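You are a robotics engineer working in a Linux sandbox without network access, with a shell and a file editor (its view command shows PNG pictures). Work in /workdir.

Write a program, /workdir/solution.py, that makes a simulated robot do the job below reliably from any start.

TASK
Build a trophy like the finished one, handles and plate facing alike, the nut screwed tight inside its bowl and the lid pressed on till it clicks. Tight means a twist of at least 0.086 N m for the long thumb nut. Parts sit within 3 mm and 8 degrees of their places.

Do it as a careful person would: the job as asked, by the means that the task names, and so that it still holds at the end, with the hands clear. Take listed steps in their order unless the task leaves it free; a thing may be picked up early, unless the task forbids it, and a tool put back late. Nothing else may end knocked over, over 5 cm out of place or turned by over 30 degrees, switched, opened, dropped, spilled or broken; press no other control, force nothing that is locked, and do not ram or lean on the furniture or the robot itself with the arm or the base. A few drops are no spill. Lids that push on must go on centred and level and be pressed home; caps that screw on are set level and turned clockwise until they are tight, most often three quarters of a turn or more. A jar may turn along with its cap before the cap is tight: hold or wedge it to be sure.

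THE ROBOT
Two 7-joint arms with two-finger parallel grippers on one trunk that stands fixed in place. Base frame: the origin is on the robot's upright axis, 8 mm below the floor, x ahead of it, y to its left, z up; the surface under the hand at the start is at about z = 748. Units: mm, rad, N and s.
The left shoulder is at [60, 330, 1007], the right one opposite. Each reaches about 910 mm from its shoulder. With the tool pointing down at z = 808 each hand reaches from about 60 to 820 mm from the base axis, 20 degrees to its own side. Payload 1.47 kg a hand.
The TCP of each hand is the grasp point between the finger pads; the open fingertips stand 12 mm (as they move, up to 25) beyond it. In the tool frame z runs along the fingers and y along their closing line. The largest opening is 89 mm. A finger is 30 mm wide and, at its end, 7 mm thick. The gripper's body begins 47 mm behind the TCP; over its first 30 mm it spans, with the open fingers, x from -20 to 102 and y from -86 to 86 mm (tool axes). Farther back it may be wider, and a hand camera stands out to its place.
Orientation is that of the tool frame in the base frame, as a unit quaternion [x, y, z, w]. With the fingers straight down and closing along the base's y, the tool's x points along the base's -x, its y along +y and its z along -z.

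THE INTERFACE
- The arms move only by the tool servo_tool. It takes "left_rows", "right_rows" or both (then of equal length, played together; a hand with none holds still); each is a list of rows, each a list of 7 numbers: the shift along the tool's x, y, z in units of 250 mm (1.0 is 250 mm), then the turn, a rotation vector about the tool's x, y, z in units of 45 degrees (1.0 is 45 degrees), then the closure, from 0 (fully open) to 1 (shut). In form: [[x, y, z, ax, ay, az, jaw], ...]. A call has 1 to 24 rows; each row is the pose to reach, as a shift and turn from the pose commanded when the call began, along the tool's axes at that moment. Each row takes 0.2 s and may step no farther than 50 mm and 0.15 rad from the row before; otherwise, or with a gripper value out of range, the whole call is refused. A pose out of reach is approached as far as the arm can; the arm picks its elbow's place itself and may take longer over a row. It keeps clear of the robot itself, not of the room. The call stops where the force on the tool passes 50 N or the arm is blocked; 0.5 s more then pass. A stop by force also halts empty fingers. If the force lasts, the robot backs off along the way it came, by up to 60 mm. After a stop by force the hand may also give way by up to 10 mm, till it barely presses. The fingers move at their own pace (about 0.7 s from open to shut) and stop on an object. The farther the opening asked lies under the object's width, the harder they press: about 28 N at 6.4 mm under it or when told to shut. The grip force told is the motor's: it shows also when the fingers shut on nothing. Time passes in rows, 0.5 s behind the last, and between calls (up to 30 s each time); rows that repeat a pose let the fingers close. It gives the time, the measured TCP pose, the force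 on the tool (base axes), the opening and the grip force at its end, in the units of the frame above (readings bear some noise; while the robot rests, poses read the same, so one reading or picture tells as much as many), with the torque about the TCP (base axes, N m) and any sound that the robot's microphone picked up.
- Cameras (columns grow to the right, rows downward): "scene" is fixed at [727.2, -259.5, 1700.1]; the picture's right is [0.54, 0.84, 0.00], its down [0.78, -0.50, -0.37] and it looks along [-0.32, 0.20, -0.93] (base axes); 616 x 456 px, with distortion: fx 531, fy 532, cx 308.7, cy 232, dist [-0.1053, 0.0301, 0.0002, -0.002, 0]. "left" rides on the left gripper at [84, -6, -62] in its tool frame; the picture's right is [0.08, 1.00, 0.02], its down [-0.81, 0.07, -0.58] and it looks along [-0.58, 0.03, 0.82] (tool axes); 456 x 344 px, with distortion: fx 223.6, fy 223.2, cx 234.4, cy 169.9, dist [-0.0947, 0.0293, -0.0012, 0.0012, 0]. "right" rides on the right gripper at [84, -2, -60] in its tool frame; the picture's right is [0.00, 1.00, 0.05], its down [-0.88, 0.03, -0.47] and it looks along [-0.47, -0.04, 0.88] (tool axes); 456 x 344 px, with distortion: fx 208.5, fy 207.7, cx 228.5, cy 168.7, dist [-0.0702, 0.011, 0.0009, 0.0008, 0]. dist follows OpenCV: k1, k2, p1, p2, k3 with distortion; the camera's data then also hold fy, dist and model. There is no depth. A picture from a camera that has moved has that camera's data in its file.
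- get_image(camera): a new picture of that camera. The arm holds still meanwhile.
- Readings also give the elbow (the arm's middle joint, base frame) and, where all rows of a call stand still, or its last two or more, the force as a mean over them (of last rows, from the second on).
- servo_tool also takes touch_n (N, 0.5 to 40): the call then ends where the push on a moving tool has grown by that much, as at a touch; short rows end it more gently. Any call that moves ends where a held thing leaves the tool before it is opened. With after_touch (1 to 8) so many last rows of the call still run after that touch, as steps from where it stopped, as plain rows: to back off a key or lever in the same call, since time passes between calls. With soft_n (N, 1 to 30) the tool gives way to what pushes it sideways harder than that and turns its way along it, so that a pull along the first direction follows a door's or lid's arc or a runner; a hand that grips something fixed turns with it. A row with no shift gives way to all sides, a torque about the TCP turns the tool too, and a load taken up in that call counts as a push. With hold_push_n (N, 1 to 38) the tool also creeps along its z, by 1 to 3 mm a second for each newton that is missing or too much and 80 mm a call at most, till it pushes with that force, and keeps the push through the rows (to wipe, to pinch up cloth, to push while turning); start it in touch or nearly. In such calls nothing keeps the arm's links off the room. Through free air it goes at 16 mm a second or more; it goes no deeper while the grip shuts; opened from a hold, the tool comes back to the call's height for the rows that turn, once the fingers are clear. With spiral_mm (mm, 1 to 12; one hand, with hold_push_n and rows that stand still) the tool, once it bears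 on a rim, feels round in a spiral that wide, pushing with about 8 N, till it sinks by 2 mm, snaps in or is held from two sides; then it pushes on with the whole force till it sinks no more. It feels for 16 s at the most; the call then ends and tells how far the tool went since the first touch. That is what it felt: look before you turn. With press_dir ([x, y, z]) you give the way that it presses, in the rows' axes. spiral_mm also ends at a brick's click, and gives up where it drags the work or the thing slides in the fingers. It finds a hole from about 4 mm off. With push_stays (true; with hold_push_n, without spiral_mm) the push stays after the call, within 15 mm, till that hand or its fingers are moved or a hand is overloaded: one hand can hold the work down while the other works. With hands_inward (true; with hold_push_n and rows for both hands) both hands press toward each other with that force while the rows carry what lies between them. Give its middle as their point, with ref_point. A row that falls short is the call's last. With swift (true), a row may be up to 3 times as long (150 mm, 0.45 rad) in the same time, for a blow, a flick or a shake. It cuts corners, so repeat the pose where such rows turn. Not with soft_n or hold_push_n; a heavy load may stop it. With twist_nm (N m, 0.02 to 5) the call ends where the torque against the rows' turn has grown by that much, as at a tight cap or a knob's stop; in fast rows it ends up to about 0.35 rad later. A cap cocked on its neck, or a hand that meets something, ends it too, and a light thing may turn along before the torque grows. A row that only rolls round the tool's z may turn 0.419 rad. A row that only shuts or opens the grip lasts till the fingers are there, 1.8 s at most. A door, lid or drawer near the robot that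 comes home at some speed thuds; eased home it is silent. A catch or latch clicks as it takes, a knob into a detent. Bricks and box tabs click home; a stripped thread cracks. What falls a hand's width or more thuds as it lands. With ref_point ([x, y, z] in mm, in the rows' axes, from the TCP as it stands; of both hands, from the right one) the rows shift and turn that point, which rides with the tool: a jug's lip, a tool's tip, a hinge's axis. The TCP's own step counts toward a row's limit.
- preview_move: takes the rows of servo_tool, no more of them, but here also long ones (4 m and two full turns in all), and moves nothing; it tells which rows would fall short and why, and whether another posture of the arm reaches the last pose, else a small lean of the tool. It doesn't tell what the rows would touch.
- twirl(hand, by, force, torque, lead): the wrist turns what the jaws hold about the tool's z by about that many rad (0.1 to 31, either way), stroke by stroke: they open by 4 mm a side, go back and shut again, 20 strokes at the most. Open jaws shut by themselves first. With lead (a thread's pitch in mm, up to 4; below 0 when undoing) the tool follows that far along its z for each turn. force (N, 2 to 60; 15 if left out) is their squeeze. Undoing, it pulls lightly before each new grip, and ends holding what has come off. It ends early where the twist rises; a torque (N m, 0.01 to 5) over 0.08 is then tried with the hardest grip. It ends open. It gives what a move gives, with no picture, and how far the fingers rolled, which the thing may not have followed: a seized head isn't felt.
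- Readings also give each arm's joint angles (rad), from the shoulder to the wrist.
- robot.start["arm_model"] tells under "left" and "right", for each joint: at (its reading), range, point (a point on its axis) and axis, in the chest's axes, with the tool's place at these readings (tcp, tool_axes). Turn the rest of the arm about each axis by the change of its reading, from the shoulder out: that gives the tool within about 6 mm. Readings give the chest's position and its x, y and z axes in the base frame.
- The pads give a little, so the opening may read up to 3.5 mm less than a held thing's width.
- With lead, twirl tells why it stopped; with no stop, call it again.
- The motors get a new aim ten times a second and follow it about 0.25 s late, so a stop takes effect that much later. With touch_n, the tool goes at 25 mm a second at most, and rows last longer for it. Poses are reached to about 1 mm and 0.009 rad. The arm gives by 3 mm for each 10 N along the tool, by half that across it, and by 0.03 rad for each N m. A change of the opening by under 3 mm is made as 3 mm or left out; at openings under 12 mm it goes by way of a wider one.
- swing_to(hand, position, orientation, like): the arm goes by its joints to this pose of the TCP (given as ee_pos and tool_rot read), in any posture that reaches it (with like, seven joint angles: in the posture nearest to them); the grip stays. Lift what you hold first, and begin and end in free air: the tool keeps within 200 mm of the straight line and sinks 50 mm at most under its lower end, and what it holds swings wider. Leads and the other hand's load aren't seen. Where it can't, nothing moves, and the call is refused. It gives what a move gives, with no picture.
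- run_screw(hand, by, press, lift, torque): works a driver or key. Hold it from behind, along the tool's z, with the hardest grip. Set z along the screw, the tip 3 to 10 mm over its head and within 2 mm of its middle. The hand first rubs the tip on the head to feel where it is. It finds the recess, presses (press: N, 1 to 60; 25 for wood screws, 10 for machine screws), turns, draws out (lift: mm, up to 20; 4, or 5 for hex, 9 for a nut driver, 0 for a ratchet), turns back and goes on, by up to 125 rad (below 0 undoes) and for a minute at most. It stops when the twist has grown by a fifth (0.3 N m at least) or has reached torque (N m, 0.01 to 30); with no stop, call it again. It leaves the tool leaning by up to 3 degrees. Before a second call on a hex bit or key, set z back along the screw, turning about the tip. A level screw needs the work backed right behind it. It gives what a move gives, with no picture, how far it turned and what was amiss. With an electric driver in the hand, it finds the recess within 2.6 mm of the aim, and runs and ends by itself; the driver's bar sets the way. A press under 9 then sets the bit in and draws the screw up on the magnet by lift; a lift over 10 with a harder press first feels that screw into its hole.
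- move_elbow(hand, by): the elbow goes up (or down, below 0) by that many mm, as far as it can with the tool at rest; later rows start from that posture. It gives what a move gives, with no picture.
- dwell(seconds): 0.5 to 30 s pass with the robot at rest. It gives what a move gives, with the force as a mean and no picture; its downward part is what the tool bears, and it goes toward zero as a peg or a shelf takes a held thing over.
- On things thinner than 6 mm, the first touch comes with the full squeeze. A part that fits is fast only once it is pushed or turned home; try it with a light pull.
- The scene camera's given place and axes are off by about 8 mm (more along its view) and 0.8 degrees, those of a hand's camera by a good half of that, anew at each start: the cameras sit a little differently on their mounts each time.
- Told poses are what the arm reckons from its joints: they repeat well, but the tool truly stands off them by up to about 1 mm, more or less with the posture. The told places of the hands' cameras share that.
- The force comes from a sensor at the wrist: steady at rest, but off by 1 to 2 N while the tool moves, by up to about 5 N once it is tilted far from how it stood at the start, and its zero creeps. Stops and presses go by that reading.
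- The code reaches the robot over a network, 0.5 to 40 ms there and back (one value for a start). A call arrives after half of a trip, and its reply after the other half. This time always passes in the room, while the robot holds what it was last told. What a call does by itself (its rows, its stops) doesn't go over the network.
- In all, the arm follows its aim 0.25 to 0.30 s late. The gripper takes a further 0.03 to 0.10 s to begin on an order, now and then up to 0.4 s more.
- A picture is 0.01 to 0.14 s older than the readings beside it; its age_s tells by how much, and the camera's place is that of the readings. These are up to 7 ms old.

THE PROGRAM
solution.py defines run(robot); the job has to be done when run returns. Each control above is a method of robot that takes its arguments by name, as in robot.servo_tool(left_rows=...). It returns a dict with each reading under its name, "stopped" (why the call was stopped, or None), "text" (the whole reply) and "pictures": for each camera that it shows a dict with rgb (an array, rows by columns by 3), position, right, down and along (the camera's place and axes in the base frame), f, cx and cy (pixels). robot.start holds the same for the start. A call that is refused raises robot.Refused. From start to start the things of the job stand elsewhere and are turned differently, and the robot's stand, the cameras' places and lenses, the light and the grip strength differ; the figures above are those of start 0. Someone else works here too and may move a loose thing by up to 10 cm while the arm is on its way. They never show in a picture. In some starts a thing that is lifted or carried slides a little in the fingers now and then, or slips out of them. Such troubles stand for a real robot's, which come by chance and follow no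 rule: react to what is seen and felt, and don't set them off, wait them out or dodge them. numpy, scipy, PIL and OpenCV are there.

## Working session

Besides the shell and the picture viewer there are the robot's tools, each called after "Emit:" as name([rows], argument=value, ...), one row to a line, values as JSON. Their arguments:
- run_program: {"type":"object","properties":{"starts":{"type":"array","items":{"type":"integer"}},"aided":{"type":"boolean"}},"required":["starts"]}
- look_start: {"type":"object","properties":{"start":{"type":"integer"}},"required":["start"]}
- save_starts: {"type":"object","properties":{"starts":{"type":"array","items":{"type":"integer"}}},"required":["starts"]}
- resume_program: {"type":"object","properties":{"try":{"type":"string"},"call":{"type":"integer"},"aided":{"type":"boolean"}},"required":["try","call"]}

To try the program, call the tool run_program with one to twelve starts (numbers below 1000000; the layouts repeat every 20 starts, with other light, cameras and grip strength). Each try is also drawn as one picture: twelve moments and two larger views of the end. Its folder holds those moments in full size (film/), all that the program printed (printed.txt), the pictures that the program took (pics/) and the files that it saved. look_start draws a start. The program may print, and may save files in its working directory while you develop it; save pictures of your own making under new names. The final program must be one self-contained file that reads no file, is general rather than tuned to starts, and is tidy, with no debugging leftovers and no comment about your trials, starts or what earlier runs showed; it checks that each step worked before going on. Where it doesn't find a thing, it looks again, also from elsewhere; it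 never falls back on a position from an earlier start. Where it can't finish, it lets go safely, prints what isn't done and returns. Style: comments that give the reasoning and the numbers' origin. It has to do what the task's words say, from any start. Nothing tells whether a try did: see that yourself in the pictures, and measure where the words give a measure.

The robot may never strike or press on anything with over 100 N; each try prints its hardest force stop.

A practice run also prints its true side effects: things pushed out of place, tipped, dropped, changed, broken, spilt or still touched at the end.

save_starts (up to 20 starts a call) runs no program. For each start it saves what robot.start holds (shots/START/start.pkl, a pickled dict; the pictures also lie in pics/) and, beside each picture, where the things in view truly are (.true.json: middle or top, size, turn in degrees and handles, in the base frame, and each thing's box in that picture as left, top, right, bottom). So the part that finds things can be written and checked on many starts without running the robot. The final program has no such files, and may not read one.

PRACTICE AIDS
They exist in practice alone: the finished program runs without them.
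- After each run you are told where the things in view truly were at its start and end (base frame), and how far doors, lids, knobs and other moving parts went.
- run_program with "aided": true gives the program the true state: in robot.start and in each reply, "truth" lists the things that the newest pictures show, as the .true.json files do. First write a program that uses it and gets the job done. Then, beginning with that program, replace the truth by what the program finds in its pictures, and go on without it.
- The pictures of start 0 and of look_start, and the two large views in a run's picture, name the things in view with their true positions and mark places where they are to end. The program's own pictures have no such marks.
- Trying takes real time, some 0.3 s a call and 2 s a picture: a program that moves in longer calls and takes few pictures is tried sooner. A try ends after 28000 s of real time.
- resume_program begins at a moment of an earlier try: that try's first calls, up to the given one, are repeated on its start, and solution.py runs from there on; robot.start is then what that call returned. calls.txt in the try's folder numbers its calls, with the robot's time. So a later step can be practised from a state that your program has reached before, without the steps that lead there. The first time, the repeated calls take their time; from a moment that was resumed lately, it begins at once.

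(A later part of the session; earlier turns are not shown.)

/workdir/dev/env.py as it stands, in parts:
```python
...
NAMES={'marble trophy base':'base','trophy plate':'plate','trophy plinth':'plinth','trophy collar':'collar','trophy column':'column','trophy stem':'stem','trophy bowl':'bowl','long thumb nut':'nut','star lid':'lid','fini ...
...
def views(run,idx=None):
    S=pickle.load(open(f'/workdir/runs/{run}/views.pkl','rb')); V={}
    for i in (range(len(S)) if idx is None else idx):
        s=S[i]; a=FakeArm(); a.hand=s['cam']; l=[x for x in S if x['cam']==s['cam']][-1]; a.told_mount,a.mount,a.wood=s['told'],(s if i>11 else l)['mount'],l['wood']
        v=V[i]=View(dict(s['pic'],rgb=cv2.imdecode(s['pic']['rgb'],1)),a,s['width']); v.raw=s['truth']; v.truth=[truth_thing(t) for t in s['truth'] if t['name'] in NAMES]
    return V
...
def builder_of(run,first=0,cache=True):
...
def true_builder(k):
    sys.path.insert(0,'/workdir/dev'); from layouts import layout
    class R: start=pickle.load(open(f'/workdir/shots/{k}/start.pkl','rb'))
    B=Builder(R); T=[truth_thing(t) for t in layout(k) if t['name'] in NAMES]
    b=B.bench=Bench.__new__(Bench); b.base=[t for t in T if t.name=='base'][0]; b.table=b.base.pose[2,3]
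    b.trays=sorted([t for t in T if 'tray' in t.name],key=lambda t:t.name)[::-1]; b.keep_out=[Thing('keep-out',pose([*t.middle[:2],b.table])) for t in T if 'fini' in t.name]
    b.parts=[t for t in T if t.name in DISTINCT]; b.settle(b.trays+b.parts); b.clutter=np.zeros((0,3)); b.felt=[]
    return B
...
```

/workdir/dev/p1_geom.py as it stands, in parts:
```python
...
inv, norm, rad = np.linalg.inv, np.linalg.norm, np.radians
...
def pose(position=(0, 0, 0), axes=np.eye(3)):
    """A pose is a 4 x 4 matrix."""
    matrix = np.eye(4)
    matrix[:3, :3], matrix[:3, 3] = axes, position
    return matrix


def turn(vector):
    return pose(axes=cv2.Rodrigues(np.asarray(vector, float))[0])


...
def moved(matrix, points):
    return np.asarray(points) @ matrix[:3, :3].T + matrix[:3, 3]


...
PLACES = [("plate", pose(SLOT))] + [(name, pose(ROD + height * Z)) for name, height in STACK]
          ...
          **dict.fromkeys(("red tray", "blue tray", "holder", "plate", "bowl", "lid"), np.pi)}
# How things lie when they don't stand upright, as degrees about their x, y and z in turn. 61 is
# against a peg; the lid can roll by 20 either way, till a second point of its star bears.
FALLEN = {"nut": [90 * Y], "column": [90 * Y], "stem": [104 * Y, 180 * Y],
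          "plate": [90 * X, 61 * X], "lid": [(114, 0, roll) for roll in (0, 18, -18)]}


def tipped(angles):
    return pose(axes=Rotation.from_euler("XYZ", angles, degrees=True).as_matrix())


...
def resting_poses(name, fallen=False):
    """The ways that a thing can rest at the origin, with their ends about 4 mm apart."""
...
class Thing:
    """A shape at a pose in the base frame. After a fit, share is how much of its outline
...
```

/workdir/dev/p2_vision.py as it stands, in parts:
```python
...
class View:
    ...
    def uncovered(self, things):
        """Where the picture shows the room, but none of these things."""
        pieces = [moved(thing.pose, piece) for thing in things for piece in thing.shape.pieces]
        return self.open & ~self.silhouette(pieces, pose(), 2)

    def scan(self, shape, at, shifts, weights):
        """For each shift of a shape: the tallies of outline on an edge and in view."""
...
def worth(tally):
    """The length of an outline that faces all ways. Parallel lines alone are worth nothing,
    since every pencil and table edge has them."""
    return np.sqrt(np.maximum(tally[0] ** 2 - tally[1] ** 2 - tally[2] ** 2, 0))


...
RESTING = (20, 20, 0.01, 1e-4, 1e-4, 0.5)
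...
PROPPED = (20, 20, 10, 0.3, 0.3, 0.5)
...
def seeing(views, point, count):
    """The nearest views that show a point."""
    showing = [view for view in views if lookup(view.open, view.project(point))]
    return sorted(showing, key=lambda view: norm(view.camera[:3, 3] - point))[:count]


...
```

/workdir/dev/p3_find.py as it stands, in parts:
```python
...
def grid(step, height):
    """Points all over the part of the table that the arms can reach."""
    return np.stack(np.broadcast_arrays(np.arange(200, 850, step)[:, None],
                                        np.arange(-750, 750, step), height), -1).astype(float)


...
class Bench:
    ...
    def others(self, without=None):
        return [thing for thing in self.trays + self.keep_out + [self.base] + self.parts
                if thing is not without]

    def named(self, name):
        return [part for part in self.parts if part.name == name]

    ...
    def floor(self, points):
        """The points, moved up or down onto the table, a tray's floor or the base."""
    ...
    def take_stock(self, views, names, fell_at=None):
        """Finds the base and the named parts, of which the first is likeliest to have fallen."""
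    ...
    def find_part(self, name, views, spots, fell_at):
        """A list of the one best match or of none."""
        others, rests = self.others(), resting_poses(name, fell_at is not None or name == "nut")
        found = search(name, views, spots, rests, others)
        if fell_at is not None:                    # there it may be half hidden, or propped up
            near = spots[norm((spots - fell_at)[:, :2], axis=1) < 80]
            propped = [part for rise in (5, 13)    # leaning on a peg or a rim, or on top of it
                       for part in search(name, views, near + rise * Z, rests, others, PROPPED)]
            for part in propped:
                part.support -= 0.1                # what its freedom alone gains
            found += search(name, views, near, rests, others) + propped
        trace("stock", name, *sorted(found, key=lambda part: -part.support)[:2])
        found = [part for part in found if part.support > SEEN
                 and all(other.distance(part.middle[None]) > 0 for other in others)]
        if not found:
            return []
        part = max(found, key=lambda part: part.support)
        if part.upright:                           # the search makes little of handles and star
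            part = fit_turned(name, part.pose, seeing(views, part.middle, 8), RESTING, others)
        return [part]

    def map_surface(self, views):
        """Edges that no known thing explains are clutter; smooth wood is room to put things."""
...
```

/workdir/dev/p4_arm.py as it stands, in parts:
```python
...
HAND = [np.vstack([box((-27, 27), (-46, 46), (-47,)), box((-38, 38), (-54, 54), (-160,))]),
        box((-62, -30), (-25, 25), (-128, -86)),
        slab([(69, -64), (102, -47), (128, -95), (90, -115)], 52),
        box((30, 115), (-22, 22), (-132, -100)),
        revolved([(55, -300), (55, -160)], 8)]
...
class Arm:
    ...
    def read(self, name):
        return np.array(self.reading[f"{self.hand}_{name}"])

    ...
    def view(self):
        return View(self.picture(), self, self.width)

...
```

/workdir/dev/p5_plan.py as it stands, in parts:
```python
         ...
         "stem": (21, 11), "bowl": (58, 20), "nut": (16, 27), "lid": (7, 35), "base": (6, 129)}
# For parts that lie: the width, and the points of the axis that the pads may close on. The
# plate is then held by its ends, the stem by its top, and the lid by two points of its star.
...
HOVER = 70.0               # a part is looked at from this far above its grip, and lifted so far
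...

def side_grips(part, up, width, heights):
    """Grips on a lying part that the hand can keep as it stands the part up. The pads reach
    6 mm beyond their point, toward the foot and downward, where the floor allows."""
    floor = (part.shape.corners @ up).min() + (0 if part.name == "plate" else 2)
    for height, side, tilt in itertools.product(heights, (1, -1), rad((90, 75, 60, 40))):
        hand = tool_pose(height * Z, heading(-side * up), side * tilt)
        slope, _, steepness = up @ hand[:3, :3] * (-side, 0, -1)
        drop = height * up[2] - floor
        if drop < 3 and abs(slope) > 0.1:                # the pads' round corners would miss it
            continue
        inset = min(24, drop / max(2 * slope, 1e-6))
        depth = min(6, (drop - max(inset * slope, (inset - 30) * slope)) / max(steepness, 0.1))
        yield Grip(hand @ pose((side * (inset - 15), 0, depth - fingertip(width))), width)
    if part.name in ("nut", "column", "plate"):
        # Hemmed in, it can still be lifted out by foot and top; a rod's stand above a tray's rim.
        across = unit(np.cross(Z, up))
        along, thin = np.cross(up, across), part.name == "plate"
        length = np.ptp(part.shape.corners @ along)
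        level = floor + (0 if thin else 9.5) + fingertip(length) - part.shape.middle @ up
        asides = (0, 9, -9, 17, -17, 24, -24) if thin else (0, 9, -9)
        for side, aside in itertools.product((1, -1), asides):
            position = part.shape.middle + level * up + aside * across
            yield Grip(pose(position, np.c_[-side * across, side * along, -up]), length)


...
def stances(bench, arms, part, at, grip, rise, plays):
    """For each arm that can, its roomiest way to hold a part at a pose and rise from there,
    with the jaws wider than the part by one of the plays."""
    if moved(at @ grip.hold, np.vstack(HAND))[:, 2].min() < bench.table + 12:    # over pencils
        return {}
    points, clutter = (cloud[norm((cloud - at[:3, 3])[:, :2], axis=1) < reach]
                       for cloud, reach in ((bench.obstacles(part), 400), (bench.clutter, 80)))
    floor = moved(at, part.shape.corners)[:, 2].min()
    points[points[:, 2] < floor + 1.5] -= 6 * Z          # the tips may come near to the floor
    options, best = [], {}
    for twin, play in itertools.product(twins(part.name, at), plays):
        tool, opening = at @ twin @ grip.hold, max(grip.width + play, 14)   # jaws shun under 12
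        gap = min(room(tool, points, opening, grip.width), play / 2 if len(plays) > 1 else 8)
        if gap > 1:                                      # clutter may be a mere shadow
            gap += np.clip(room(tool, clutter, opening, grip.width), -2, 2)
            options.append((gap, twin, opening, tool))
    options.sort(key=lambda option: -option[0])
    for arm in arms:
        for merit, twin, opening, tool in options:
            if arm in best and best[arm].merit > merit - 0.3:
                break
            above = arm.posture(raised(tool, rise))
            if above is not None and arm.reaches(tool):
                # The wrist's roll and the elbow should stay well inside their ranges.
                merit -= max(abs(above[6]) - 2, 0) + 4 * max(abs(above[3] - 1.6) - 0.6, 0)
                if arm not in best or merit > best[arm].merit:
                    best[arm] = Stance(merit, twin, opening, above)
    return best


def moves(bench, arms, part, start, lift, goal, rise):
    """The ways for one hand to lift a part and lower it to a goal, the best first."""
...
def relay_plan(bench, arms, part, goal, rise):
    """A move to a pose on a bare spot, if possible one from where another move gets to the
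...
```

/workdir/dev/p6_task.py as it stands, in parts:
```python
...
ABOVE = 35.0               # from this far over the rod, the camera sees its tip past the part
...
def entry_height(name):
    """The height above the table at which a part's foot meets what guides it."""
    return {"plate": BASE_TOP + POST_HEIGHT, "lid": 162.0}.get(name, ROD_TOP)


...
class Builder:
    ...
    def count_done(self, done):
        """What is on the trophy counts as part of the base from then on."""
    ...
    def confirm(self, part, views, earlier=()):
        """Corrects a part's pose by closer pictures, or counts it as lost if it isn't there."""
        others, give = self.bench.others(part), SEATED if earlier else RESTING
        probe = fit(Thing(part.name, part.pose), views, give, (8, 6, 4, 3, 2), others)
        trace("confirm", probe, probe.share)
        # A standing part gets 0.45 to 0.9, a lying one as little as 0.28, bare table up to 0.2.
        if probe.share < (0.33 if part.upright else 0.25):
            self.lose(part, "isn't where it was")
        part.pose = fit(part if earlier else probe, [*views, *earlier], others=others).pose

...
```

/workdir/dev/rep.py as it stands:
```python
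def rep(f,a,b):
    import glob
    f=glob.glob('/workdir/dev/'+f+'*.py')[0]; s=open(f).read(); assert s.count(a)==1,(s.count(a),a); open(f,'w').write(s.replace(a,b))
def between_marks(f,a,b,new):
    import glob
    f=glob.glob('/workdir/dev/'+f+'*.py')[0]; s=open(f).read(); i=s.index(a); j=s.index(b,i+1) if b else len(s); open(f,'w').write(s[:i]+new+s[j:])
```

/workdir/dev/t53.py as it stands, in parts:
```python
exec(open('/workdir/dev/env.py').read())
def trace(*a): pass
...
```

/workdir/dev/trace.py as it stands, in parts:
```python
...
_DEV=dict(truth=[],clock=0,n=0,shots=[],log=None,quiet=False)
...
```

```bash
cd /workdir && export OMP_NUM_THREADS=1 OPENBLAS_NUM_THREADS=1; cat > dev/t55.py <<'EOF'
"rank of the true candidate in the first survey's searches"
exec(open('/workdir/dev/env.py').read())
def trace(*a): pass
_lk=likeness; LOG=[]
def likeness(t,v):
    s=_lk(t,v); LOG[-1][1].append((t.middle,s)); return s
_se=search
def search(name,*a,**k):
    LOG.append((name,[])); return _se(name,*a,**k)
for r in sorted(sum((glob.glob(f'/workdir/runs/{k}*/views.pkl') for k in sys.argv[1:]),[])):
    r=r.split('/')[-2]; LOG.clear(); t0=time.time()
    try: B=builder_of(r)
    except Exception as e: print(r,'ERR',repr(e)); continue
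    T={}
    for t in _DEV['truth']:
        if t['name'] in NAMES: T.setdefault(NAMES[t['name']],[]).append(np.array(t['centre']))
    out=[]
    for n,C in LOG:
        if n in T and 'tray' not in n and 'fini' not in n:
            ok=[k for k,(m,s) in enumerate(C) if min(norm((m-c)[:2]) for c in T[n])<5 and s>0.3]
            out.append(f"{n[:4]} {ok[0] if ok else 'MISS'}:{max([C[k][1] for k in ok],default=0):.2f}/{max([s for m,s in C if min(norm((m-c)[:2]) for c in T[n])>20],default=0):.2f}".replace('0.','.'))
    wrong=[p.name for p in B.bench.parts if min(norm((p.middle-c)[:2]) for c in T[p.name])>5]
    print(r,' '.join(out),len(B.bench.parts),wrong or '',round(time.time()-t0),flush=True)
EOF
(python3 dev/t55.py 041 037 035 034 033 032 024 > /tmp/rank.txt 2>&1 &) ; for r in 300 302 305 307; do echo == $r; grep -v '^    \.' runs/041_start$r/trace.txt | awk '/DROP/{n=NR} {L[NR]=$0} END{for(i=n;i<=NR&&i<n+40;i++)print L[i]}' | grep -vE "stock (bowl|nut|collar|plinth)|SURVEY" | cut -c1-150 | head -9; done
```

```text
== 300
432 #51 DROP stem 14 36 183.12
434 #51 SETBACK dropped
472 #63 stock lid <lid 0.63 [ 465.2 -423.7  774.7] y22 t0 E[-0.8  0.3 -0.3] t0 dy1> <lid 0.33 [ 469.2 -417.9  774.7] y65 t0 E[ 3.2  6.1 -0.3] t0 dy44>
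472 #63 stock stem <stem 0.64 [693.8 -53.3 759.1] y-9 t104 E[-0.2 -0.3  2.1] t105> <stem 0.31 [699.  -44.8 759.1] y29 t104 E[5.  8.2 2.1] t105>
472 #63 SETBACK the stem can't be gripped where it is
540 #75 stock lid <lid 0.63 [ 465.6 -423.7  774.7] y22 t0 E[-0.4  0.3 -0.3] t0 dy1> <lid 0.32 [ 464.1 -426.7  774.7] y-181 t0 E[-1.9 -2.7 -0.3] t0 dy-
540 #75 stock stem <stem 0.61 [693.9 -53.5 759.1] y-10 t104 E[-0.1 -0.5  2.1] t105> <stem 0.28 [700.8 -48.2 759.1] y20 t104 E[6.8 4.8 2.1] t105>
540 #75 SETBACK the stem can't be gripped where it is
610 #87 stock lid <lid 0.66 [ 465.4 -423.8  774.7] y22 t0 E[-0.6  0.2 -0.3] t0 dy1> <lid 0.32 [ 464.1 -426.3  774.7] y-187 t0 E[-1.9 -2.3 -0.3] t0 dy-
== 302
834 #83 DROP lid 0 24 85.87
836 #83 SETBACK dropped
881 #95 stock lid <lid 0.67 [ 485.7 -388.2  749.8] y-159 t114 E[-0.3 -0.2 -0.2] t116 dy29> <lid 0.50 [ 490.3 -389.7  749.7] y-149 t114 E[ 4.3 -1.7 -0.
881 #95 MOVE <lid 0.67 [ 485.7 -388.2  749.8] y-159 t114 E[-0.3 -0.2 -0.2] t116 dy29> right 14.02 -90.00 49
917 #96 confirm <lid 0.66 [ 485.9 -387.8  749.8] y-158 t114 E[-0.1  0.2 -0.2] t116 dy30> 0.65
923 #97 confirm <lid 0.61 [ 486.2 -388.   749.8] y-158 t114 E[ 0.2  0.  -0.2] t116 dy30> 0.60
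924 #97 gripped 14.50 27.2
926 #97 SETBACK the lid wasn't between the jaws
969 #109 stock lid <lid 0.47 [ 496.8 -374.5  749.7] y-155 t114 E[ 1.8  0.5 -5.3] t106 dy-48> <lid 0.45 [ 494.7 -374.4  749.7] y-237 t114 E[-0.3  0.6 -
== 305
350 #42 DROP column 2 22 128.85
352 #42 SETBACK dropped
393 #54 stock lid <lid 0.63 [ 507.7 -304.1  777.1] y-201 t0 E[-0.3 -0.1 -0.9] t0 dy-0> <lid 0.51 [ 507.  -305.6  777.1] y-188 t0 E[-1.  -1.6 -0.9] t0 
393 #54 stock column <column 0.35 [ 711.2 -293.6  762.5] y21 t90 E[ 85.2 422.4 739.5] t90> <column 0.33 [ 721.4 -314.5  762.5] y24 t90 E[ 95.4 401.5 7
393 #54 stock stem <stem 0.52 [451.9 260.6 762.9] y0 t0 E[-0.1 -0.4 -1.1] t0> <stem 0.36 [502.5 318.7 762.9] y0 t0 E[50.5 57.7 -1.1] t0>
426 #55 base <base 0.65 [512.4  73.8 821.2] y11 t0 E[-0.6  0.8 -0.8] t0 dy0> 
426 #55 placed <column 0.14 [511.4  86.4 819.9] y11 t0 E[-114.6  802.4  796.9] t90>
433 #56 base <base 0.73 [512.8  73.6 821.2] y11 t0 E[-0.2  0.6 -0.8] t0 dy0> 
433 #56 placed <column 0.04 [509.5  87.7 819.9] y11 t0 E[-116.5  803.7  796.9] t90>
== 307
727 #64 DROP lid 0 24 85.87
729 #64 SETBACK dropped
771 #76 stock lid <lid 0.69 [ 659.5 -263.3  750.6] y-118 t114 E[ 0.5  0.7 -0.4] t114 dy-32> <lid 0.69 [ 659.5 -263.3  750.6] y-118 t114 E[ 0.5  0.7 -0
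771 #76 SETBACK the lid can't be gripped where it is
840 #88 stock lid <lid 0.71 [ 659.1 -263.5  750.6] y-118 t114 E[ 0.1  0.5 -0.4] t114 dy-32> <lid 0.71 [ 659.1 -263.5  750.6] y-118 t114 E[ 0.1  0.5 -0
840 #88 SETBACK the lid can't be gripped where it is
911 #100 stock lid <lid 0.69 [ 658.7 -263.5  750.6] y-117 t114 E[-0.3  0.5 -0.4] t114 dy-31> <lid 0.69 [ 658.7 -263.5  750.6] y-117 t114 E[-0.3  0.5 -
911 #100 SETBACK the lid can't be gripped where it is
980 #112 stock lid <lid 0.71 [ 659.5 -263.5  750.6] y-118 t114 E[ 0.5  0.5 -0.4] t114 dy-32> <lid 0.71 [ 659.5 -263.5  750.6] y-118 t114 E[ 0.5  0.5 -
```

```bash
cd /workdir && export OMP_NUM_THREADS=1 OPENBLAS_NUM_THREADS=1; grep -E "gripped|stock lid" runs/041_start302/trace.txt | tail -22 | cut -c1-100 | head -12; grep -B4 -A2 "#97 gripped" runs/041_start302/trace.txt | cut -c1-150; grep -h "stock lid" runs/041*/trace.txt | grep -c t114;  for r in 301 303 304 310 311 317 319; do grep -A40 "DROP lid" runs/041_start$r/trace.txt | grep -m1 "stock lid" | cut -c1-90; done; cat dev/t18.py; python3 dev/t18.py 1 041_start302:96 041_start302:97 041_start302:110 041_start302:111
```

```text
881 #95 stock lid <lid 0.67 [ 485.7 -388.2  749.8] y-159 t114 E[-0.3 -0.2 -0.2] t116 dy29> <lid 0.50
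924 #97 gripped 14.50 27.2
969 #109 stock lid <lid 0.47 [ 496.8 -374.5  749.7] y-155 t114 E[ 1.8  0.5 -5.3] t106 dy-48> <lid 0.
1012 #111 gripped 9.70 28.3
1056 #123 stock lid <lid 0.46 [ 497.3 -371.8  749.7] y-232 t114 E[ 0.3  1.2 -5.3] t106 dy52> <lid 0.
1099 #125 gripped 9.70 28.5
1144 #137 stock lid <lid 0.50 [ 497.3 -369.7  749.7] y-233 t114 E[ 0.3  1.3 -5.3] t106 dy51> <lid 0.
1187 #139 gripped 8.10 27.7
1230 #151 stock lid <lid 0.48 [ 496.7 -365.5  755.7] y-136 t107 E[-0.3  0.5  0.7] t106 dy-28> <lid 0
1274 #153 gripped 8.10 27.7
1317 #165 stock lid <lid 0.46 [ 496.2 -365.5  755.8] y-250 t107 E[-0.8  0.5  0.8] t106 dy38> <lid 0.
1360 #167 gripped 8.10 28.4
    . 918.5 r [ 480.  -407.1  833.7] e[-0.5 -0.5  0. ] r4 F[-0.9 -0.1  0. ] w48.8 q[-0.3  0.1 -0.   2.4  0.6  0.8 -2.1]  
    . 922.6 r [ 480.5 -406.6  764.2] e[0.  0.  0.5] r5 F[-0.8 -0.2  0.3] w48.8 q[-0.4  0.3  0.1  2.4  0.7  0.6 -2.2] ['touch_n'] 
923 #97 confirm <lid 0.61 [ 486.2 -388.   749.8] y-158 t114 E[ 0.2  0.  -0.2] t116 dy30> 0.60
    . 923.8 r [ 483.5 -412.4  771.6] e[ 3.  -5.8  7.9] r16 F[-4.1 -5.4 14.2] w14.5 q[-0.4  0.3  0.1  2.4  0.7  0.6 -2.2]  
924 #97 gripped 14.50 27.2
    . 925.9 r [ 484.5 -413.6  775.5] e[ 4.  -7.  11.8] r24 F[-1.  -0.2 -0.1] w48.3 q[-0.4  0.3  0.1  2.4  0.7  0.7 -2.2]  
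926 #97 SETBACK the lid wasn't between the jaws
23
932 #97 stock lid <lid 0.56 [611.9 112.4 764.5] y53 t0 E[-0.1  0.4 -0.5] t0 dy1> <lid 0.56
896 #104 stock lid <lid 0.71 [ 525.9 -223.9  780.2] y78 t0 E[-0.1  1.1 -0.8] t0 dy0> <lid 
918 #92 stock lid <lid 0.67 [458.4 269.1 776.3] y82 t0 E[ 0.4  0.1 -0.7] t0 dy1> <lid 0.67
910 #92 stock lid <lid 0.57 [540.5 135.1 782.7] y-197 t0 E[ 0.5  1.1 -1.3] t0 dy0> <lid 0.
758 #76 stock lid <lid 0.64 [597.9   9.6 766.9] y-218 t0 E[ 0.9 -1.4 -0.1] t0 dy-0> <lid 0
760 #78 stock lid <lid 0.49 [ 443.  -206.9  768.7] y55 t114 E[ 0.   0.1 -0.3] t115 dy-33> 
905 #94 stock lid <lid 0.64 [682.4 -55.2 768. ] y44 t0 E[ 0.4 -0.2 -1. ] t0 dy2> <lid 0.64
exec(open('/workdir/dev/env.py').read())
ims=[]
for a in sys.argv[2:]:
    run,i=a.split(':'); i=int(i); v=views(run,[i])[i]; ims.append(draw(v,[],sc=float(sys.argv[1]),text=a))
tile(ims,min(len(ims),3))
```

View /workdir/view/s.png

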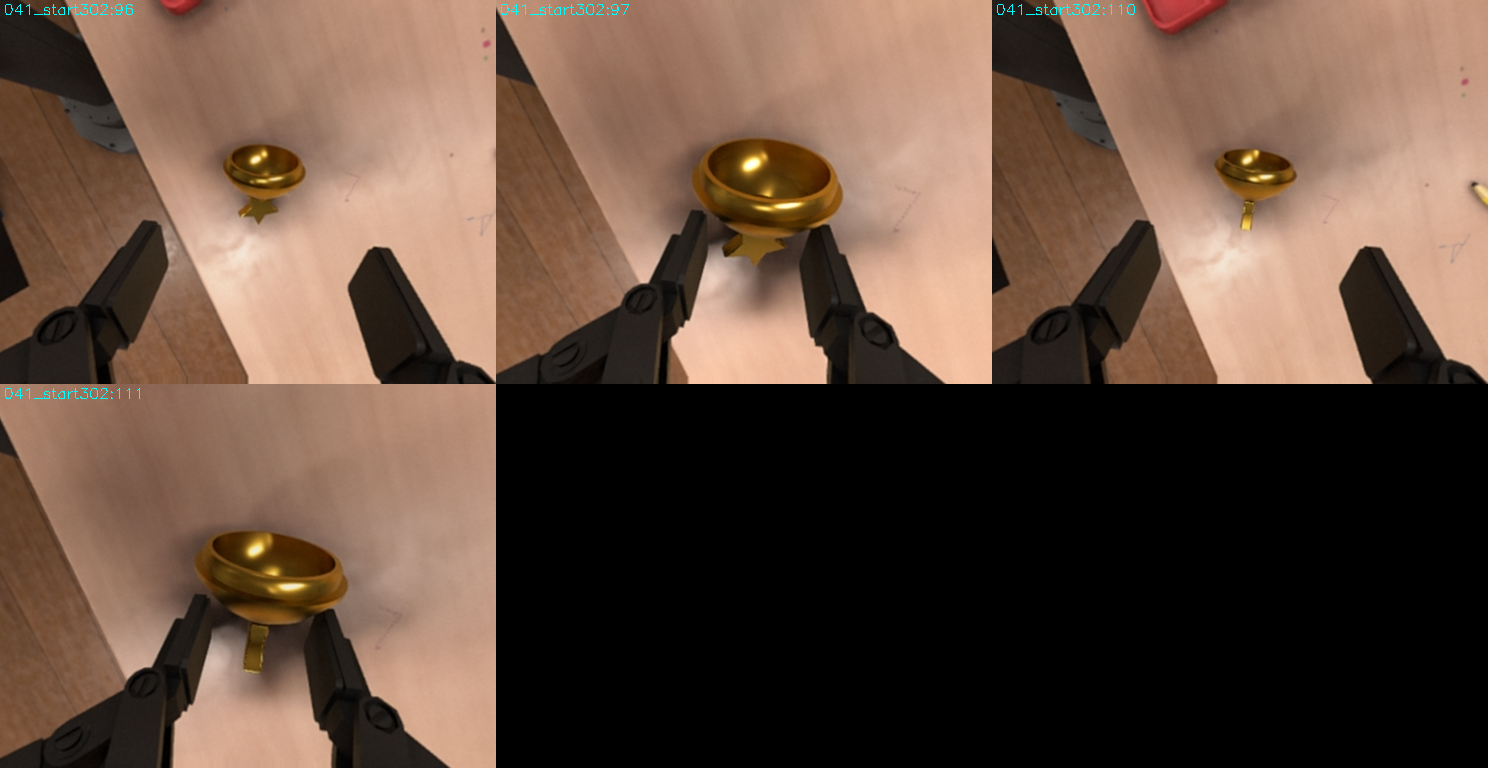

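```bash
cd /workdir && export OMP_NUM_THREADS=1 OPENBLAS_NUM_THREADS=1; sed -n 1,50p dev/p4_arm.py; sleep 500; cat /tmp/rank.txt | cut -c1-200
```

```text
# ---------------------------------------------------------------------- the arms

# A swing may sink by 50 mm, and still has to pass over a 218 mm trophy.
CRUISE = NOMINAL_TABLE + 305
LIGHT = 3.5                # a touch: just over the wrist sensor's error of 2 N on the move
FIRM = 12.0                # the slot, and the rod in a tilted part, bind with up to 10 N


def tool_pose(position, yaw, tilt=0.0):
    """Fingers down and the camera toward yaw; a tilt above 0 then raises the camera."""
    return pose(position) @ turn(yaw * Z) @ turn(np.pi * X) @ turn(tilt * Y)


def raised(at, height):
    return pose(height * Z) @ at


def backed(at, distance=140):
    return at @ pose(-distance * Z)


def between(start, end, step):
    """Poses on the way from start to end, no more than step mm and 0.12 rad apart."""
    change = inv(start) @ end
    shift, twist = change[:3, 3], turn_of(change)
    count = 1 + int(max(norm(shift) / step, norm(twist) / 0.12))
    return [start @ pose(shift * k / count) @ turn(twist * k / count) for k in range(1, count + 1)]


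# Behind the fingers, as the other hand's camera shows it: the gripper's body, its cable
# plug, the camera, its strut and the wrist.
HAND = [np.vstack([box((-27, 27), (-46, 46), (-47,)), box((-38, 38), (-54, 54), (-160,))]),
        box((-62, -30), (-25, 25), (-128, -86)),
        slab([(69, -64), (102, -47), (128, -95), (90, -115)], 52),
        box((30, 115), (-22, 22), (-132, -100)),
        revolved([(55, -300), (55, -160)], 8)]


@functools.cache
def hand_shape(opening, width, lift):
    """The space that the hand sweeps as it closes to a width and as it is lifted."""
    fingers = map(np.vstack, zip(finger_pieces(opening), finger_pieces(width)))
    return Shape([np.vstack([piece, piece + lift]) for piece in [*fingers, *HAND]])


def room(at, points, opening=OPEN, width=OPEN):
    """The gap between the points and a hand that comes straight down to this pose."""
    shape = hand_shape(opening, width, tuple(np.round(50 * at[2, :3]) * 5))
    points = moved(inv(at), points)
    near = ((points > shape.corners.min(0) - 30) & (points < shape.corners.max(0) + 30)).all(1)
024_start100 base 0:.50/.23 bowl 0:.59/.17 lid 0:.48/.21 plin 0:.66/.24 colu 0:.67/.16 coll 0:.73/.51 coll 0:.73/.51 stem 0:.59/.31 plat 1:.49/.33 nut 0:.65/.25 9  67
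024_start101 base 0:.62/.30 bowl 0:.54/.17 lid 0:.46/.24 plin 0:.74/.36 colu 0:.75/.20 coll 0:.80/.37 coll 0:.80/.37 stem 0:.55/.16 plat 1:.58/.29 nut 2:.47/.34 9  78
024_start102 base 0:.60/.27 bowl 0:.55/.22 lid 0:.53/.21 plin 0:.76/.45 colu 0:.68/.24 coll 0:.74/.61 coll 0:.74/.61 stem 0:.50/.18 plat 1:.53/.36 nut 0:.56/.22 9  72
024_start103 base 0:.63/.33 bowl 0:.56/.19 lid 0:.57/.25 plin 0:.78/.41 colu 0:.81/.25 coll 0:.82/.76 coll 0:.81/.76 stem 0:.52/.20 plat 0:.68/.27 nut 0:.53/.31 9  74
024_start104 base 0:.62/.32 bowl 0:.61/.19 lid 0:.58/.19 plin 0:.75/.30 colu 0:.68/.15 coll 0:.83/.63 coll 0:.83/.63 stem 0:.57/.35 plat 0:.64/.29 nut 2:.36/.26 nut 2:.36/.26 8  77
024_start107 base 0:.64/.40 bowl 0:.52/.18 lid 0:.58/.21 plin 0:.76/.53 colu 0:.76/.17 coll 0:.78/.50 coll 0:.78/.53 stem 0:.56/.32 plat 0:.54/.25 nut 0:.56/.25 9  73
024_start109 base 0:.67/.32 bowl 0:.57/.19 lid 0:.63/.21 plin 0:.74/.45 colu 0:.79/.16 coll 0:.79/.27 coll 0:.80/.27 stem 0:.68/.19 plat 0:.51/.31 nut 0:.52/.28 9  85
```

```bash
cd /workdir && export OMP_NUM_THREADS=1 OPENBLAS_NUM_THREADS=1; cat > /tmp/e.py <<'EOF'
exec(open('/workdir/dev/rep.py').read())
between_marks('p1','# How things lie when they','\n\ndef tipped','''# How things lie when they don't stand upright, as degrees about their x, y and z in turn. 61 is
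# against a peg. The lid rolls until a second point of its star bears, or rests on the star's edge.
FALLEN = {"nut": [90 * Y], "column": [90 * Y], "stem": [104 * Y, 180 * Y],
          "plate": [90 * X, 61 * X], "lid": [114 * X, (114, 0, 18), (114, 0, -18), (106, 0, 90)]}
''')
between_marks('p5','# For parts that lie: the width','SLIDE = ','''# For parts that lie: the widths, and the points of the axis that the pads may close on. The
# plate is then held by its ends, the stem by its top, and the lid by its star's points or faces.
SIDE_GRIPS = {"nut": ([16], [28, 11, -6]), "column": ([31.5], [28, 14]), "stem": ([24], [23]),
              "plate": ([61], [26, 14, 0, -12]), "lid": ([33, 7], [49])}
''')
rep('p5','def side_grips(part, up, width, heights):','def side_grips(part, up, widths, heights):')
rep('p5','''    for height, side, tilt in itertools.product(heights, (1, -1), rad((90, 75, 60, 40))):
''','''    plumb = [np.arccos(up[2])] if up[2] < -0.1 else []   # an upright hand reaches farthest
    tilts = [*rad((90, 75, 60, 40)), *plumb]
    for width, height, side, tilt in itertools.product(widths, heights, (1, -1), tilts):
''')
EOF
python3 /tmp/e.py; cat dev/t38.py; cat > dev/t56.py <<'EOF'
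"t56.py run:first:done: finds the fallen part in a later survey and plans"
exec(open('/workdir/dev/env.py').read())
def trace(*a): pass
for a in sys.argv[1:]:
    run,first,done=a.split(':'); first=int(first); done=int(done); name,place=PLACES[done]
    B=true_builder(int(run.split('start')[1])%20); b=B.bench
    V=list(views(run,range(first,first+12)).values())
    T=[t for v in V for t in v.truth]; base=[t for t in T if t.name=='base'][0]; dz=base.pose[2,3]-b.table
    for t in b.others(): t.pose[2,3]+=dz
    b.table+=dz; b.base.pose=base.pose; B.count_done(done)
    true=[t for t in T if t.name==name][0]
    b.take_stock(V,[n for n,_ in PLACES[done:]],fell_at=true.middle+(60,80,0)); b.map_surface(V)
    if not b.named(name): print(a,'not found'); continue
    p=b.named(name)[0]; print(a,p.middle-true.middle,round(p.support,2),Rotation.from_matrix(p.pose[:3,:3]).as_euler('ZXZ',degrees=True))
    goal,rise=b.base.pose@place,entry_height(name)-place[2,3]+ABOVE
    d=lambda m:(m.arm.hand,round(m.merit,1),m.width,round(np.degrees(np.arctan2(m.hold[2,0],-m.hold[2,2]))))
    print(' direct',[d(m) for m in moves(b,B.arms,p,p.pose,HOVER,goal,rise)[:4]])
    r=relay_plan(b,B.arms,p,goal,rise)
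    if r: print(' relay',d(r[0]),r[1][:3,3],r[1][2,2].round(2),[d(m) for m in moves(b,B.arms,p,r[1],HOVER,goal,rise)[:2]])
EOF
python3 dev/t56.py 041_start300:52:5 041_start302:98:8 041_start307:65:8
```

```text
"t38.py name run:first.. : re-do a later survey and plan for a fallen part"
exec(open('/workdir/dev/env.py').read())
from multiprocessing import Pool
cv2.setNumThreads(1)
tl=lambda T:np.degrees(np.arctan2(T[2,0],-T[2,2]))
def one(a):
    run,first,name=a.split(':'); first=int(first); _DEV['quiet']=True; out=[]; k=[n for n,_ in PLACES].index(name)
    f=f'/tmp/t38_{run}_{first}.pkl'; V=list(views(run,range(first,first+12)).values())
    B=true_builder(int(run.split('start')[1])%20); b=B.bench; b.table=float(re.search(r'SURVEY (\S+)',open(f'runs/{run}/trace.txt').read())[1])
    b.base.pose=[t for v in V for t in v.truth if t.name=='base'][0].pose; b.base.pose[2,3]=b.table; b.settle(b.trays); B.count_done(k)
    if not os.path.exists(f):
        b.take_stock(V,[n for n,_ in PLACES[k:]],[t for v in V for t in v.truth if t.name==name][0].middle); b.map_surface(V)
        pickle.dump(([(p.name,p.pose) for p in b.parts],b.clutter,b.bare),open(f,'wb'))
    P,b.clutter,b.bare=pickle.load(open(f,'rb')); b.parts=[Thing(*p) for p in P]
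    for part in b.named(name):
      for flip in ([pose(),part.half_turn(Y)] if part.name=='plate' else [pose()]):
        keep=part.pose; part.pose=keep@flip
        place=PLACES[k][1]; goal,rise=b.base.pose@place,entry_height(part.name)-place[2,3]+ABOVE; t0=time.time(); G=grips(part,part.pose)
        M=moves(b,B.arms,part,part.pose,HOVER,goal,rise); t=[t for v in V for t in v.raw if NAMES.get(t['name'])==name][0]; s=f'{run[9:]} E{part.middle-t["centre"]} t{t["tilt"]} up{part.pose[2,:3]} grips {len(G)} takes {sum(bool(stances(b,B.arms,part,part.pose,g,70,(16,7))) for g in G)} direct {len(M)}'
        if M: s+=f' w{M[0].width:.0f} {tl(part.pose@M[0].hold):.0f}->{tl(goal@M[0].hold):.0f} m{M[0].merit:.1f}'
        elif part.name=='plate' and (H:=handing_plan(b,B.arms,part)): s+=f' HAND {H[0].arm.hand} m{H[0].merit:.1f} up{H[1][2,2]:.1f} cam{(H[1]@H[0].hold)[2,0]:.0f} {H[0].postures[1]} {H[2].postures[0]}'
        else:
            R=relay_plan(b,B.arms,part,goal,rise)
            s+=f' relay w{R[0].width:.0f} {tl(part.pose@R[0].hold):.0f}->{tl(R[1]@R[0].hold):.0f} up {R[1][2,2]:.1f}' if R else ' NONE'
        out.append(s+f' {time.time()-t0:.0f}s'); part.pose=keep
    return out
for o in Pool(2).imap(one,sys.argv[1:]): print('\n'.join(o),flush=True)
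041_start300:52:5 [-0.39 -0.23  2.29] 0.64 [ 81.39 104.14 -92.08]
 direct []
 relay ('right', np.float64(14.4), 24, 104) [ 418.26 -131.51  762.24] -0.24 [('right', np.float64(17.8), 24, 90), ('left', np.float64(17.7), 24, 90)]
041_start302:98:8 [-0.31 -0.68 -0.16] 0.69 [-17.36 106.    90.  ]
 direct [('right', np.float64(18.8), 7, 106), ('right', np.float64(18.5), 7, -90), ('right', np.float64(17.7), 7, -75), ('right', np.float64(16.7), 7, 90)]
 relay ('right', np.float64(14.1), 7, 75) [370.    80.   733.65] 1.0 [('right', np.float64(17.9), 7, -15), ('right', np.float64(17.4), 7, 35)]
041_start307:65:8 [0.29 0.72 0.2 ] 0.69 [101.01 114.    18.  ]
 direct []
```

```bash
cd /workdir && export OMP_NUM_THREADS=1 OPENBLAS_NUM_THREADS=1; cat > /tmp/e.py <<'EOF'
exec(open('/workdir/dev/rep.py').read())
between_marks('p5','# For parts that lie: the width','SLIDE = ','''# For parts that lie: the widths, and the points of the axis that the pads may close on. The
# plate is then held by its ends, the stem by its top, and the lid by its star or by its rim.
SIDE_GRIPS = {"nut": ([16], [28, 11, -6]), "column": ([31.5], [28, 14]), "stem": ([24], [23]),
              "plate": ([61], [26, 14, 0, -12]), "lid": ([7, 33, 58], [49, 6])}
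''')
rep('p5','''    if moved(at @ grip.hold, np.vstack(HAND))[:, 2].min() < bench.table + 12:    # over pencils
        return {}
''','''    hand = at @ grip.hold                                # it must pass over pencils, arm and all
    if hand[2, 2] > 0.05 or moved(hand, np.vstack(HAND))[:, 2].min() < bench.table + 12:
        return {}
''')
EOF
python3 /tmp/e.py; python3 dev/t56.py 041_start302:98:8 041_start302:84:8 041_start307:65:8 041_start317:67:8;  cat /tmp/rank.txt | tail -n +8 | sed -E 's/ (base|bowl|lid|plin|colu|coll|stem|plat|nut) 0:\.[5-9][0-9]\/\.[0-9]+//g' | cut -c1-200
```

```text
041_start302:98:8 [-0.31 -0.68 -0.16] 0.69 [-17.36 106.    90.  ]
 direct [('right', np.float64(18.5), 7, -90), ('right', np.float64(17.7), 7, -75), ('right', np.float64(16.7), 7, 90), ('right', np.float64(14.9), 7, 75)]
 relay ('right', np.float64(14.1), 7, 75) [370.    80.   733.65] 1.0 [('right', np.float64(17.9), 7, -15), ('right', np.float64(17.4), 7, 35)]
041_start302:84:8 [-0.28 -0.04  0.2 ] 0.67 [-17.14 114.   -18.  ]
 direct [('right', np.float64(14.0), 33, -90), ('right', np.float64(13.9), 33, -60), ('right', np.float64(13.5), 33, -75), ('right', np.float64(11.5), 33, 90)]
 relay ('right', np.float64(19.3), 33, 114) [396.41  81.85 762.5 ] -0.41 [('right', np.float64(17.8), 33, -75), ('right', np.float64(16.1), 33, 90)]
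041_start307:65:8 [0.29 0.72 0.2 ] 0.69 [101.01 114.    18.  ]
 direct []
 relay ('right', np.float64(15.3), 58, 114) [475.28 -37.13 763.5 ] -0.41 [('right', np.float64(16.5), 33, -75), ('left', np.float64(16.5), 33, -75)]
041_start317:67:8 [-0.01  0.25  0.2 ] 0.5 [-86.65 114.    18.  ]
 direct [('left', np.float64(8.9), 33, 90)]
 relay ('left', np.float64(20.0), 58, -114) [ 431.61 -117.59  777.5 ] -0.41 [('right', np.float64(18.3), 33, -90), ('right', np.float64(17.4), 33, -75)]
024_start111 lid 0:.47/.22 9  73
024_start112 9  79
024_start119 9  98
032_start120 bowl 0:.47/.21 9  94
032_start121 plat 1:.62/.35 nut 1:.50/.37 9  88
032_start122 stem 0:.45/.23 9  77
```

```bash
cd /workdir && export OMP_NUM_THREADS=1 OPENBLAS_NUM_THREADS=1; cat > dev/t57.py <<'EOF'
exec(open('/workdir/dev/env.py').read())
def trace(*a): pass
def ranks(name,views,spots,rests,others,true):
    weights = {view: np.float32(0.5) * view.open * (1 + np.uint8(view.uncovered(others))) for view in views}
    S={k:np.zeros(len(spots)) for k in ('now','mix','near8')}
    tiles = (spots - spots.min(0, initial=1e4))[:, :2] // 160 @ (1000, 1)
    for tile in np.unique(tiles):
        members = np.flatnonzero(tiles == tile); centre = spots[members].mean(0); nearest = seeing(views, centre, 12)
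        for way, rest in enumerate(rests if nearest else ()):
            thing = Thing(name, pose(centre) @ rest)
            T=[view.scan(thing.looks, thing.pose, spots[members] - centre, weights[view]) for view in nearest]
            m,s=sum(T); matched, shown = worth(m),worth(s); sc=matched / (shown + 0.2 * shown.max() + 20)
            m8,s8=map(worth,sum(T[:8]))
            for k,v in dict(now=sc,mix=np.sqrt(sc*m[0]/(s[0]+.2*s[0].max()+20)),near8=m8/(s8+.2*s8.max()+20)).items(): S[k][members]=np.maximum(S[k][members],v)
    out=[]
    for k,scores in S.items():
        top=scores.max()
        for r in range(400):
            best=scores.argmax()
            if norm((spots[best]-true)[:2])<5: break
            scores[norm((spots - spots[best])[:, :2], axis=1) < 7] = 0
        out.append(f'{k} {r} {scores[best]:.2f}/{top:.2f}')
    return out
for run in sys.argv[1:]:
    B=builder_of(run); b=B.bench; b.parts=[p for p in b.parts if p.name not in('plate','nut')]
    T=[np.array(t['centre']) for t in _DEV['truth'] if t['name']=='trophy plate'][0]
    spots = b.floor(grid(3, b.table).reshape(-1, 3)); spots = spots[np.min([norm(spots - tray.middle, axis=1) for tray in b.trays], 0) < 350]
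    print(run,'in tray frame',moved(inv(b.trays[0].pose),T))
    for V in [B.views]+([list(views(run,range(k,k+12)).values()) for k in (14,30)] if '313' in run else []):
        print(ranks('plate',V,spots,resting_poses('plate'),b.others(),T),ranks('plate',V,spots[spots[:,2]>b.table],resting_poses('plate'),b.others(),T),[(round(t.support,2),norm((t.middle-T)[:2]).round()) for t in search('plate',V,spots[spots[:,2]>b.table],resting_poses('plate'),b.others())[:2]])
EOF
python3 dev/t57.py 041_start313 021_start71 019_start28 2>&1 | sed 's/np.float64//g'
```

```text
041_start313 in tray frame [66.5  37.53 20.71]
['now 33 0.22/0.32', 'mix 19 0.30/0.35', 'near8 27 0.23/0.32'] ['now 0 0.29/0.29', 'mix 0 0.34/0.34', 'near8 0 0.28/0.28'] [((0.46), (2.0)), ((0.39), (0.0))]
['now 2 0.28/0.30', 'mix 0 0.33/0.33', 'near8 2 0.28/0.30'] ['now 0 0.26/0.26', 'mix 0 0.31/0.31', 'near8 0 0.26/0.26'] [((0.44), (2.0)), ((0.37), (17.0))]
['now 0 0.29/0.29', 'mix 0 0.36/0.36', 'near8 0 0.30/0.30'] ['now 0 0.34/0.34', 'mix 0 0.38/0.38', 'near8 0 0.33/0.33'] [((0.54), (1.0)), ((0.35), (5.0))]
021_start71 in tray frame [61.3  38.38 20.31]
['now 0 0.48/0.48', 'mix 0 0.49/0.49', 'near8 0 0.48/0.48'] ['now 0 0.49/0.49', 'mix 0 0.49/0.49', 'near8 0 0.49/0.49'] [((0.66), (2.0)), ((0.64), (1.0))]
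019_start28 in tray frame [58.19 49.99 20.42]
['now 2 0.36/0.42', 'mix 10 0.41/0.47', 'near8 5 0.33/0.42'] ['now 0 0.40/0.40', 'mix 0 0.43/0.43', 'near8 0 0.37/0.37'] [((0.54), (1.0)), ((0.3), (5.0))]
```

```bash
cd /workdir && export OMP_NUM_THREADS=1 OPENBLAS_NUM_THREADS=1; cat > /tmp/e.py <<'EOF'
exec(open('/workdir/dev/rep.py').read())
between_marks('p3','        """A list of the one best match or of none."""','        trace("stock", name','''        """A list of the one best match or of none. The trays get a search of their own, so
        that the table's many look-alikes don't crowd out a faint part."""
        others, usual, found = self.others(), resting_poses(name, name == "nut"), []
        in_trays = spots[:, 2] > self.table
        searches = [(spots[in_trays], usual, RESTING, 0), (spots[~in_trays], usual, RESTING, 0)]
        if fell_at is not None:
            # Where it fell it may be half hidden, lean on a peg or a rim (5 mm up), or lie on
            # top of one (13). The handicap of 0.1 is what more freedom alone gains.
            fallen = resting_poses(name, True)
            near = spots[norm((spots - fell_at)[:, :2], axis=1) < 80]
            searches += [(spots, fallen, RESTING, 0.1), (near, fallen, RESTING, 0),
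                         *((near + rise * Z, fallen, PROPPED, 0.1) for rise in (5, 13))]
        for places, rests, give, handicap in searches:
            for part in search(name, views, places, rests, others, give):
                part.support -= handicap
                found.append(part)
''')
rep('p6','else 0.25):','else 0.26):')
EOF
python3 /tmp/e.py; python3 - <<'EOF'
import re,glob,numpy as np
pat=r'<(\w+) ([\d.]+) \[([^\]]*)\] y-?\d+ t(\d+) E\[([^\]]*)\] t(\d+)'
for f in sorted(glob.glob('/workdir/runs/0[2-4]*/trace.txt')):
    if f.split('/')[-2][:3]<'024': continue
    for l in open(f):
        if re.match(r'\d+ #\d+ (stock (nut|stem)|confirm <nut)',l):
            A=re.findall(pat,l)
            for k,(n,s,p,t,e,tt) in enumerate(A):
                if np.linalg.norm(np.array(e.split(),float)[:2])>30 and float(s)>(0.41 if 'stock' in l else .2): print(f.split('/')[-2],l.split()[1:3],n,k,s,p,t,'top',A[0][1])
EOF
```

```text
024_start102 ['#44', 'confirm'] nut 0 0.33 377.  193.7 755.7 90 top 0.33
024_start102 ['#57', 'stock'] nut 1 0.49 451.8  76.7 781.7 90 top 0.73
024_start112 ['#11', 'stock'] stem 1 0.42 481.9 -48.9 762.4 0 top 0.58
024_start119 ['#43', 'stock'] nut 1 0.46 808.1 568.4 751.9 90 top 0.77
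026_start87 ['#11', 'stock'] stem 1 0.56 530.1 232.9 768.5 0 top 0.67
026_start93 ['#11', 'stock'] stem 1 0.44 441.1 178.6 755.9 0 top 0.64
027_start86 ['#62', 'stock'] nut 1 0.42 817.7  70.7 744.3 90 top 0.67
030_start86 ['#57', 'stock'] nut 1 0.42 817.8  70.8 744.4 90 top 0.66
032_start124 ['#11', 'stock'] stem 1 0.48 487.5 352.4 753.1 0 top 0.53
033_start147 ['#11', 'stock'] stem 1 0.42 528.8 233.3 768.2 0 top 0.70
034_start145 ['#11', 'stock'] stem 1 0.48 507.2 318.3 749.9 0 top 0.59
034_start164 ['#11', 'stock'] stem 1 0.45 485.5 353.5 750.9 0 top 0.54
041_start304 ['#11', 'stock'] stem 0 0.55 484.9 351.4 760.9 0 top 0.55
041_start310 ['#11', 'stock'] stem 1 0.46 507.3 218.7 767.5 0 top 0.57
041_start311 ['#11', 'stock'] stem 0 0.53 614.9 135.8 752.8 0 top 0.53
041_start319 ['#11', 'stock'] nut 1 0.43 806.9 567.3 743.6 90 top 0.79
041_start319 ['#39', 'stock'] nut 1 0.45 808.8 569.5 741.7 90 top 0.74
```

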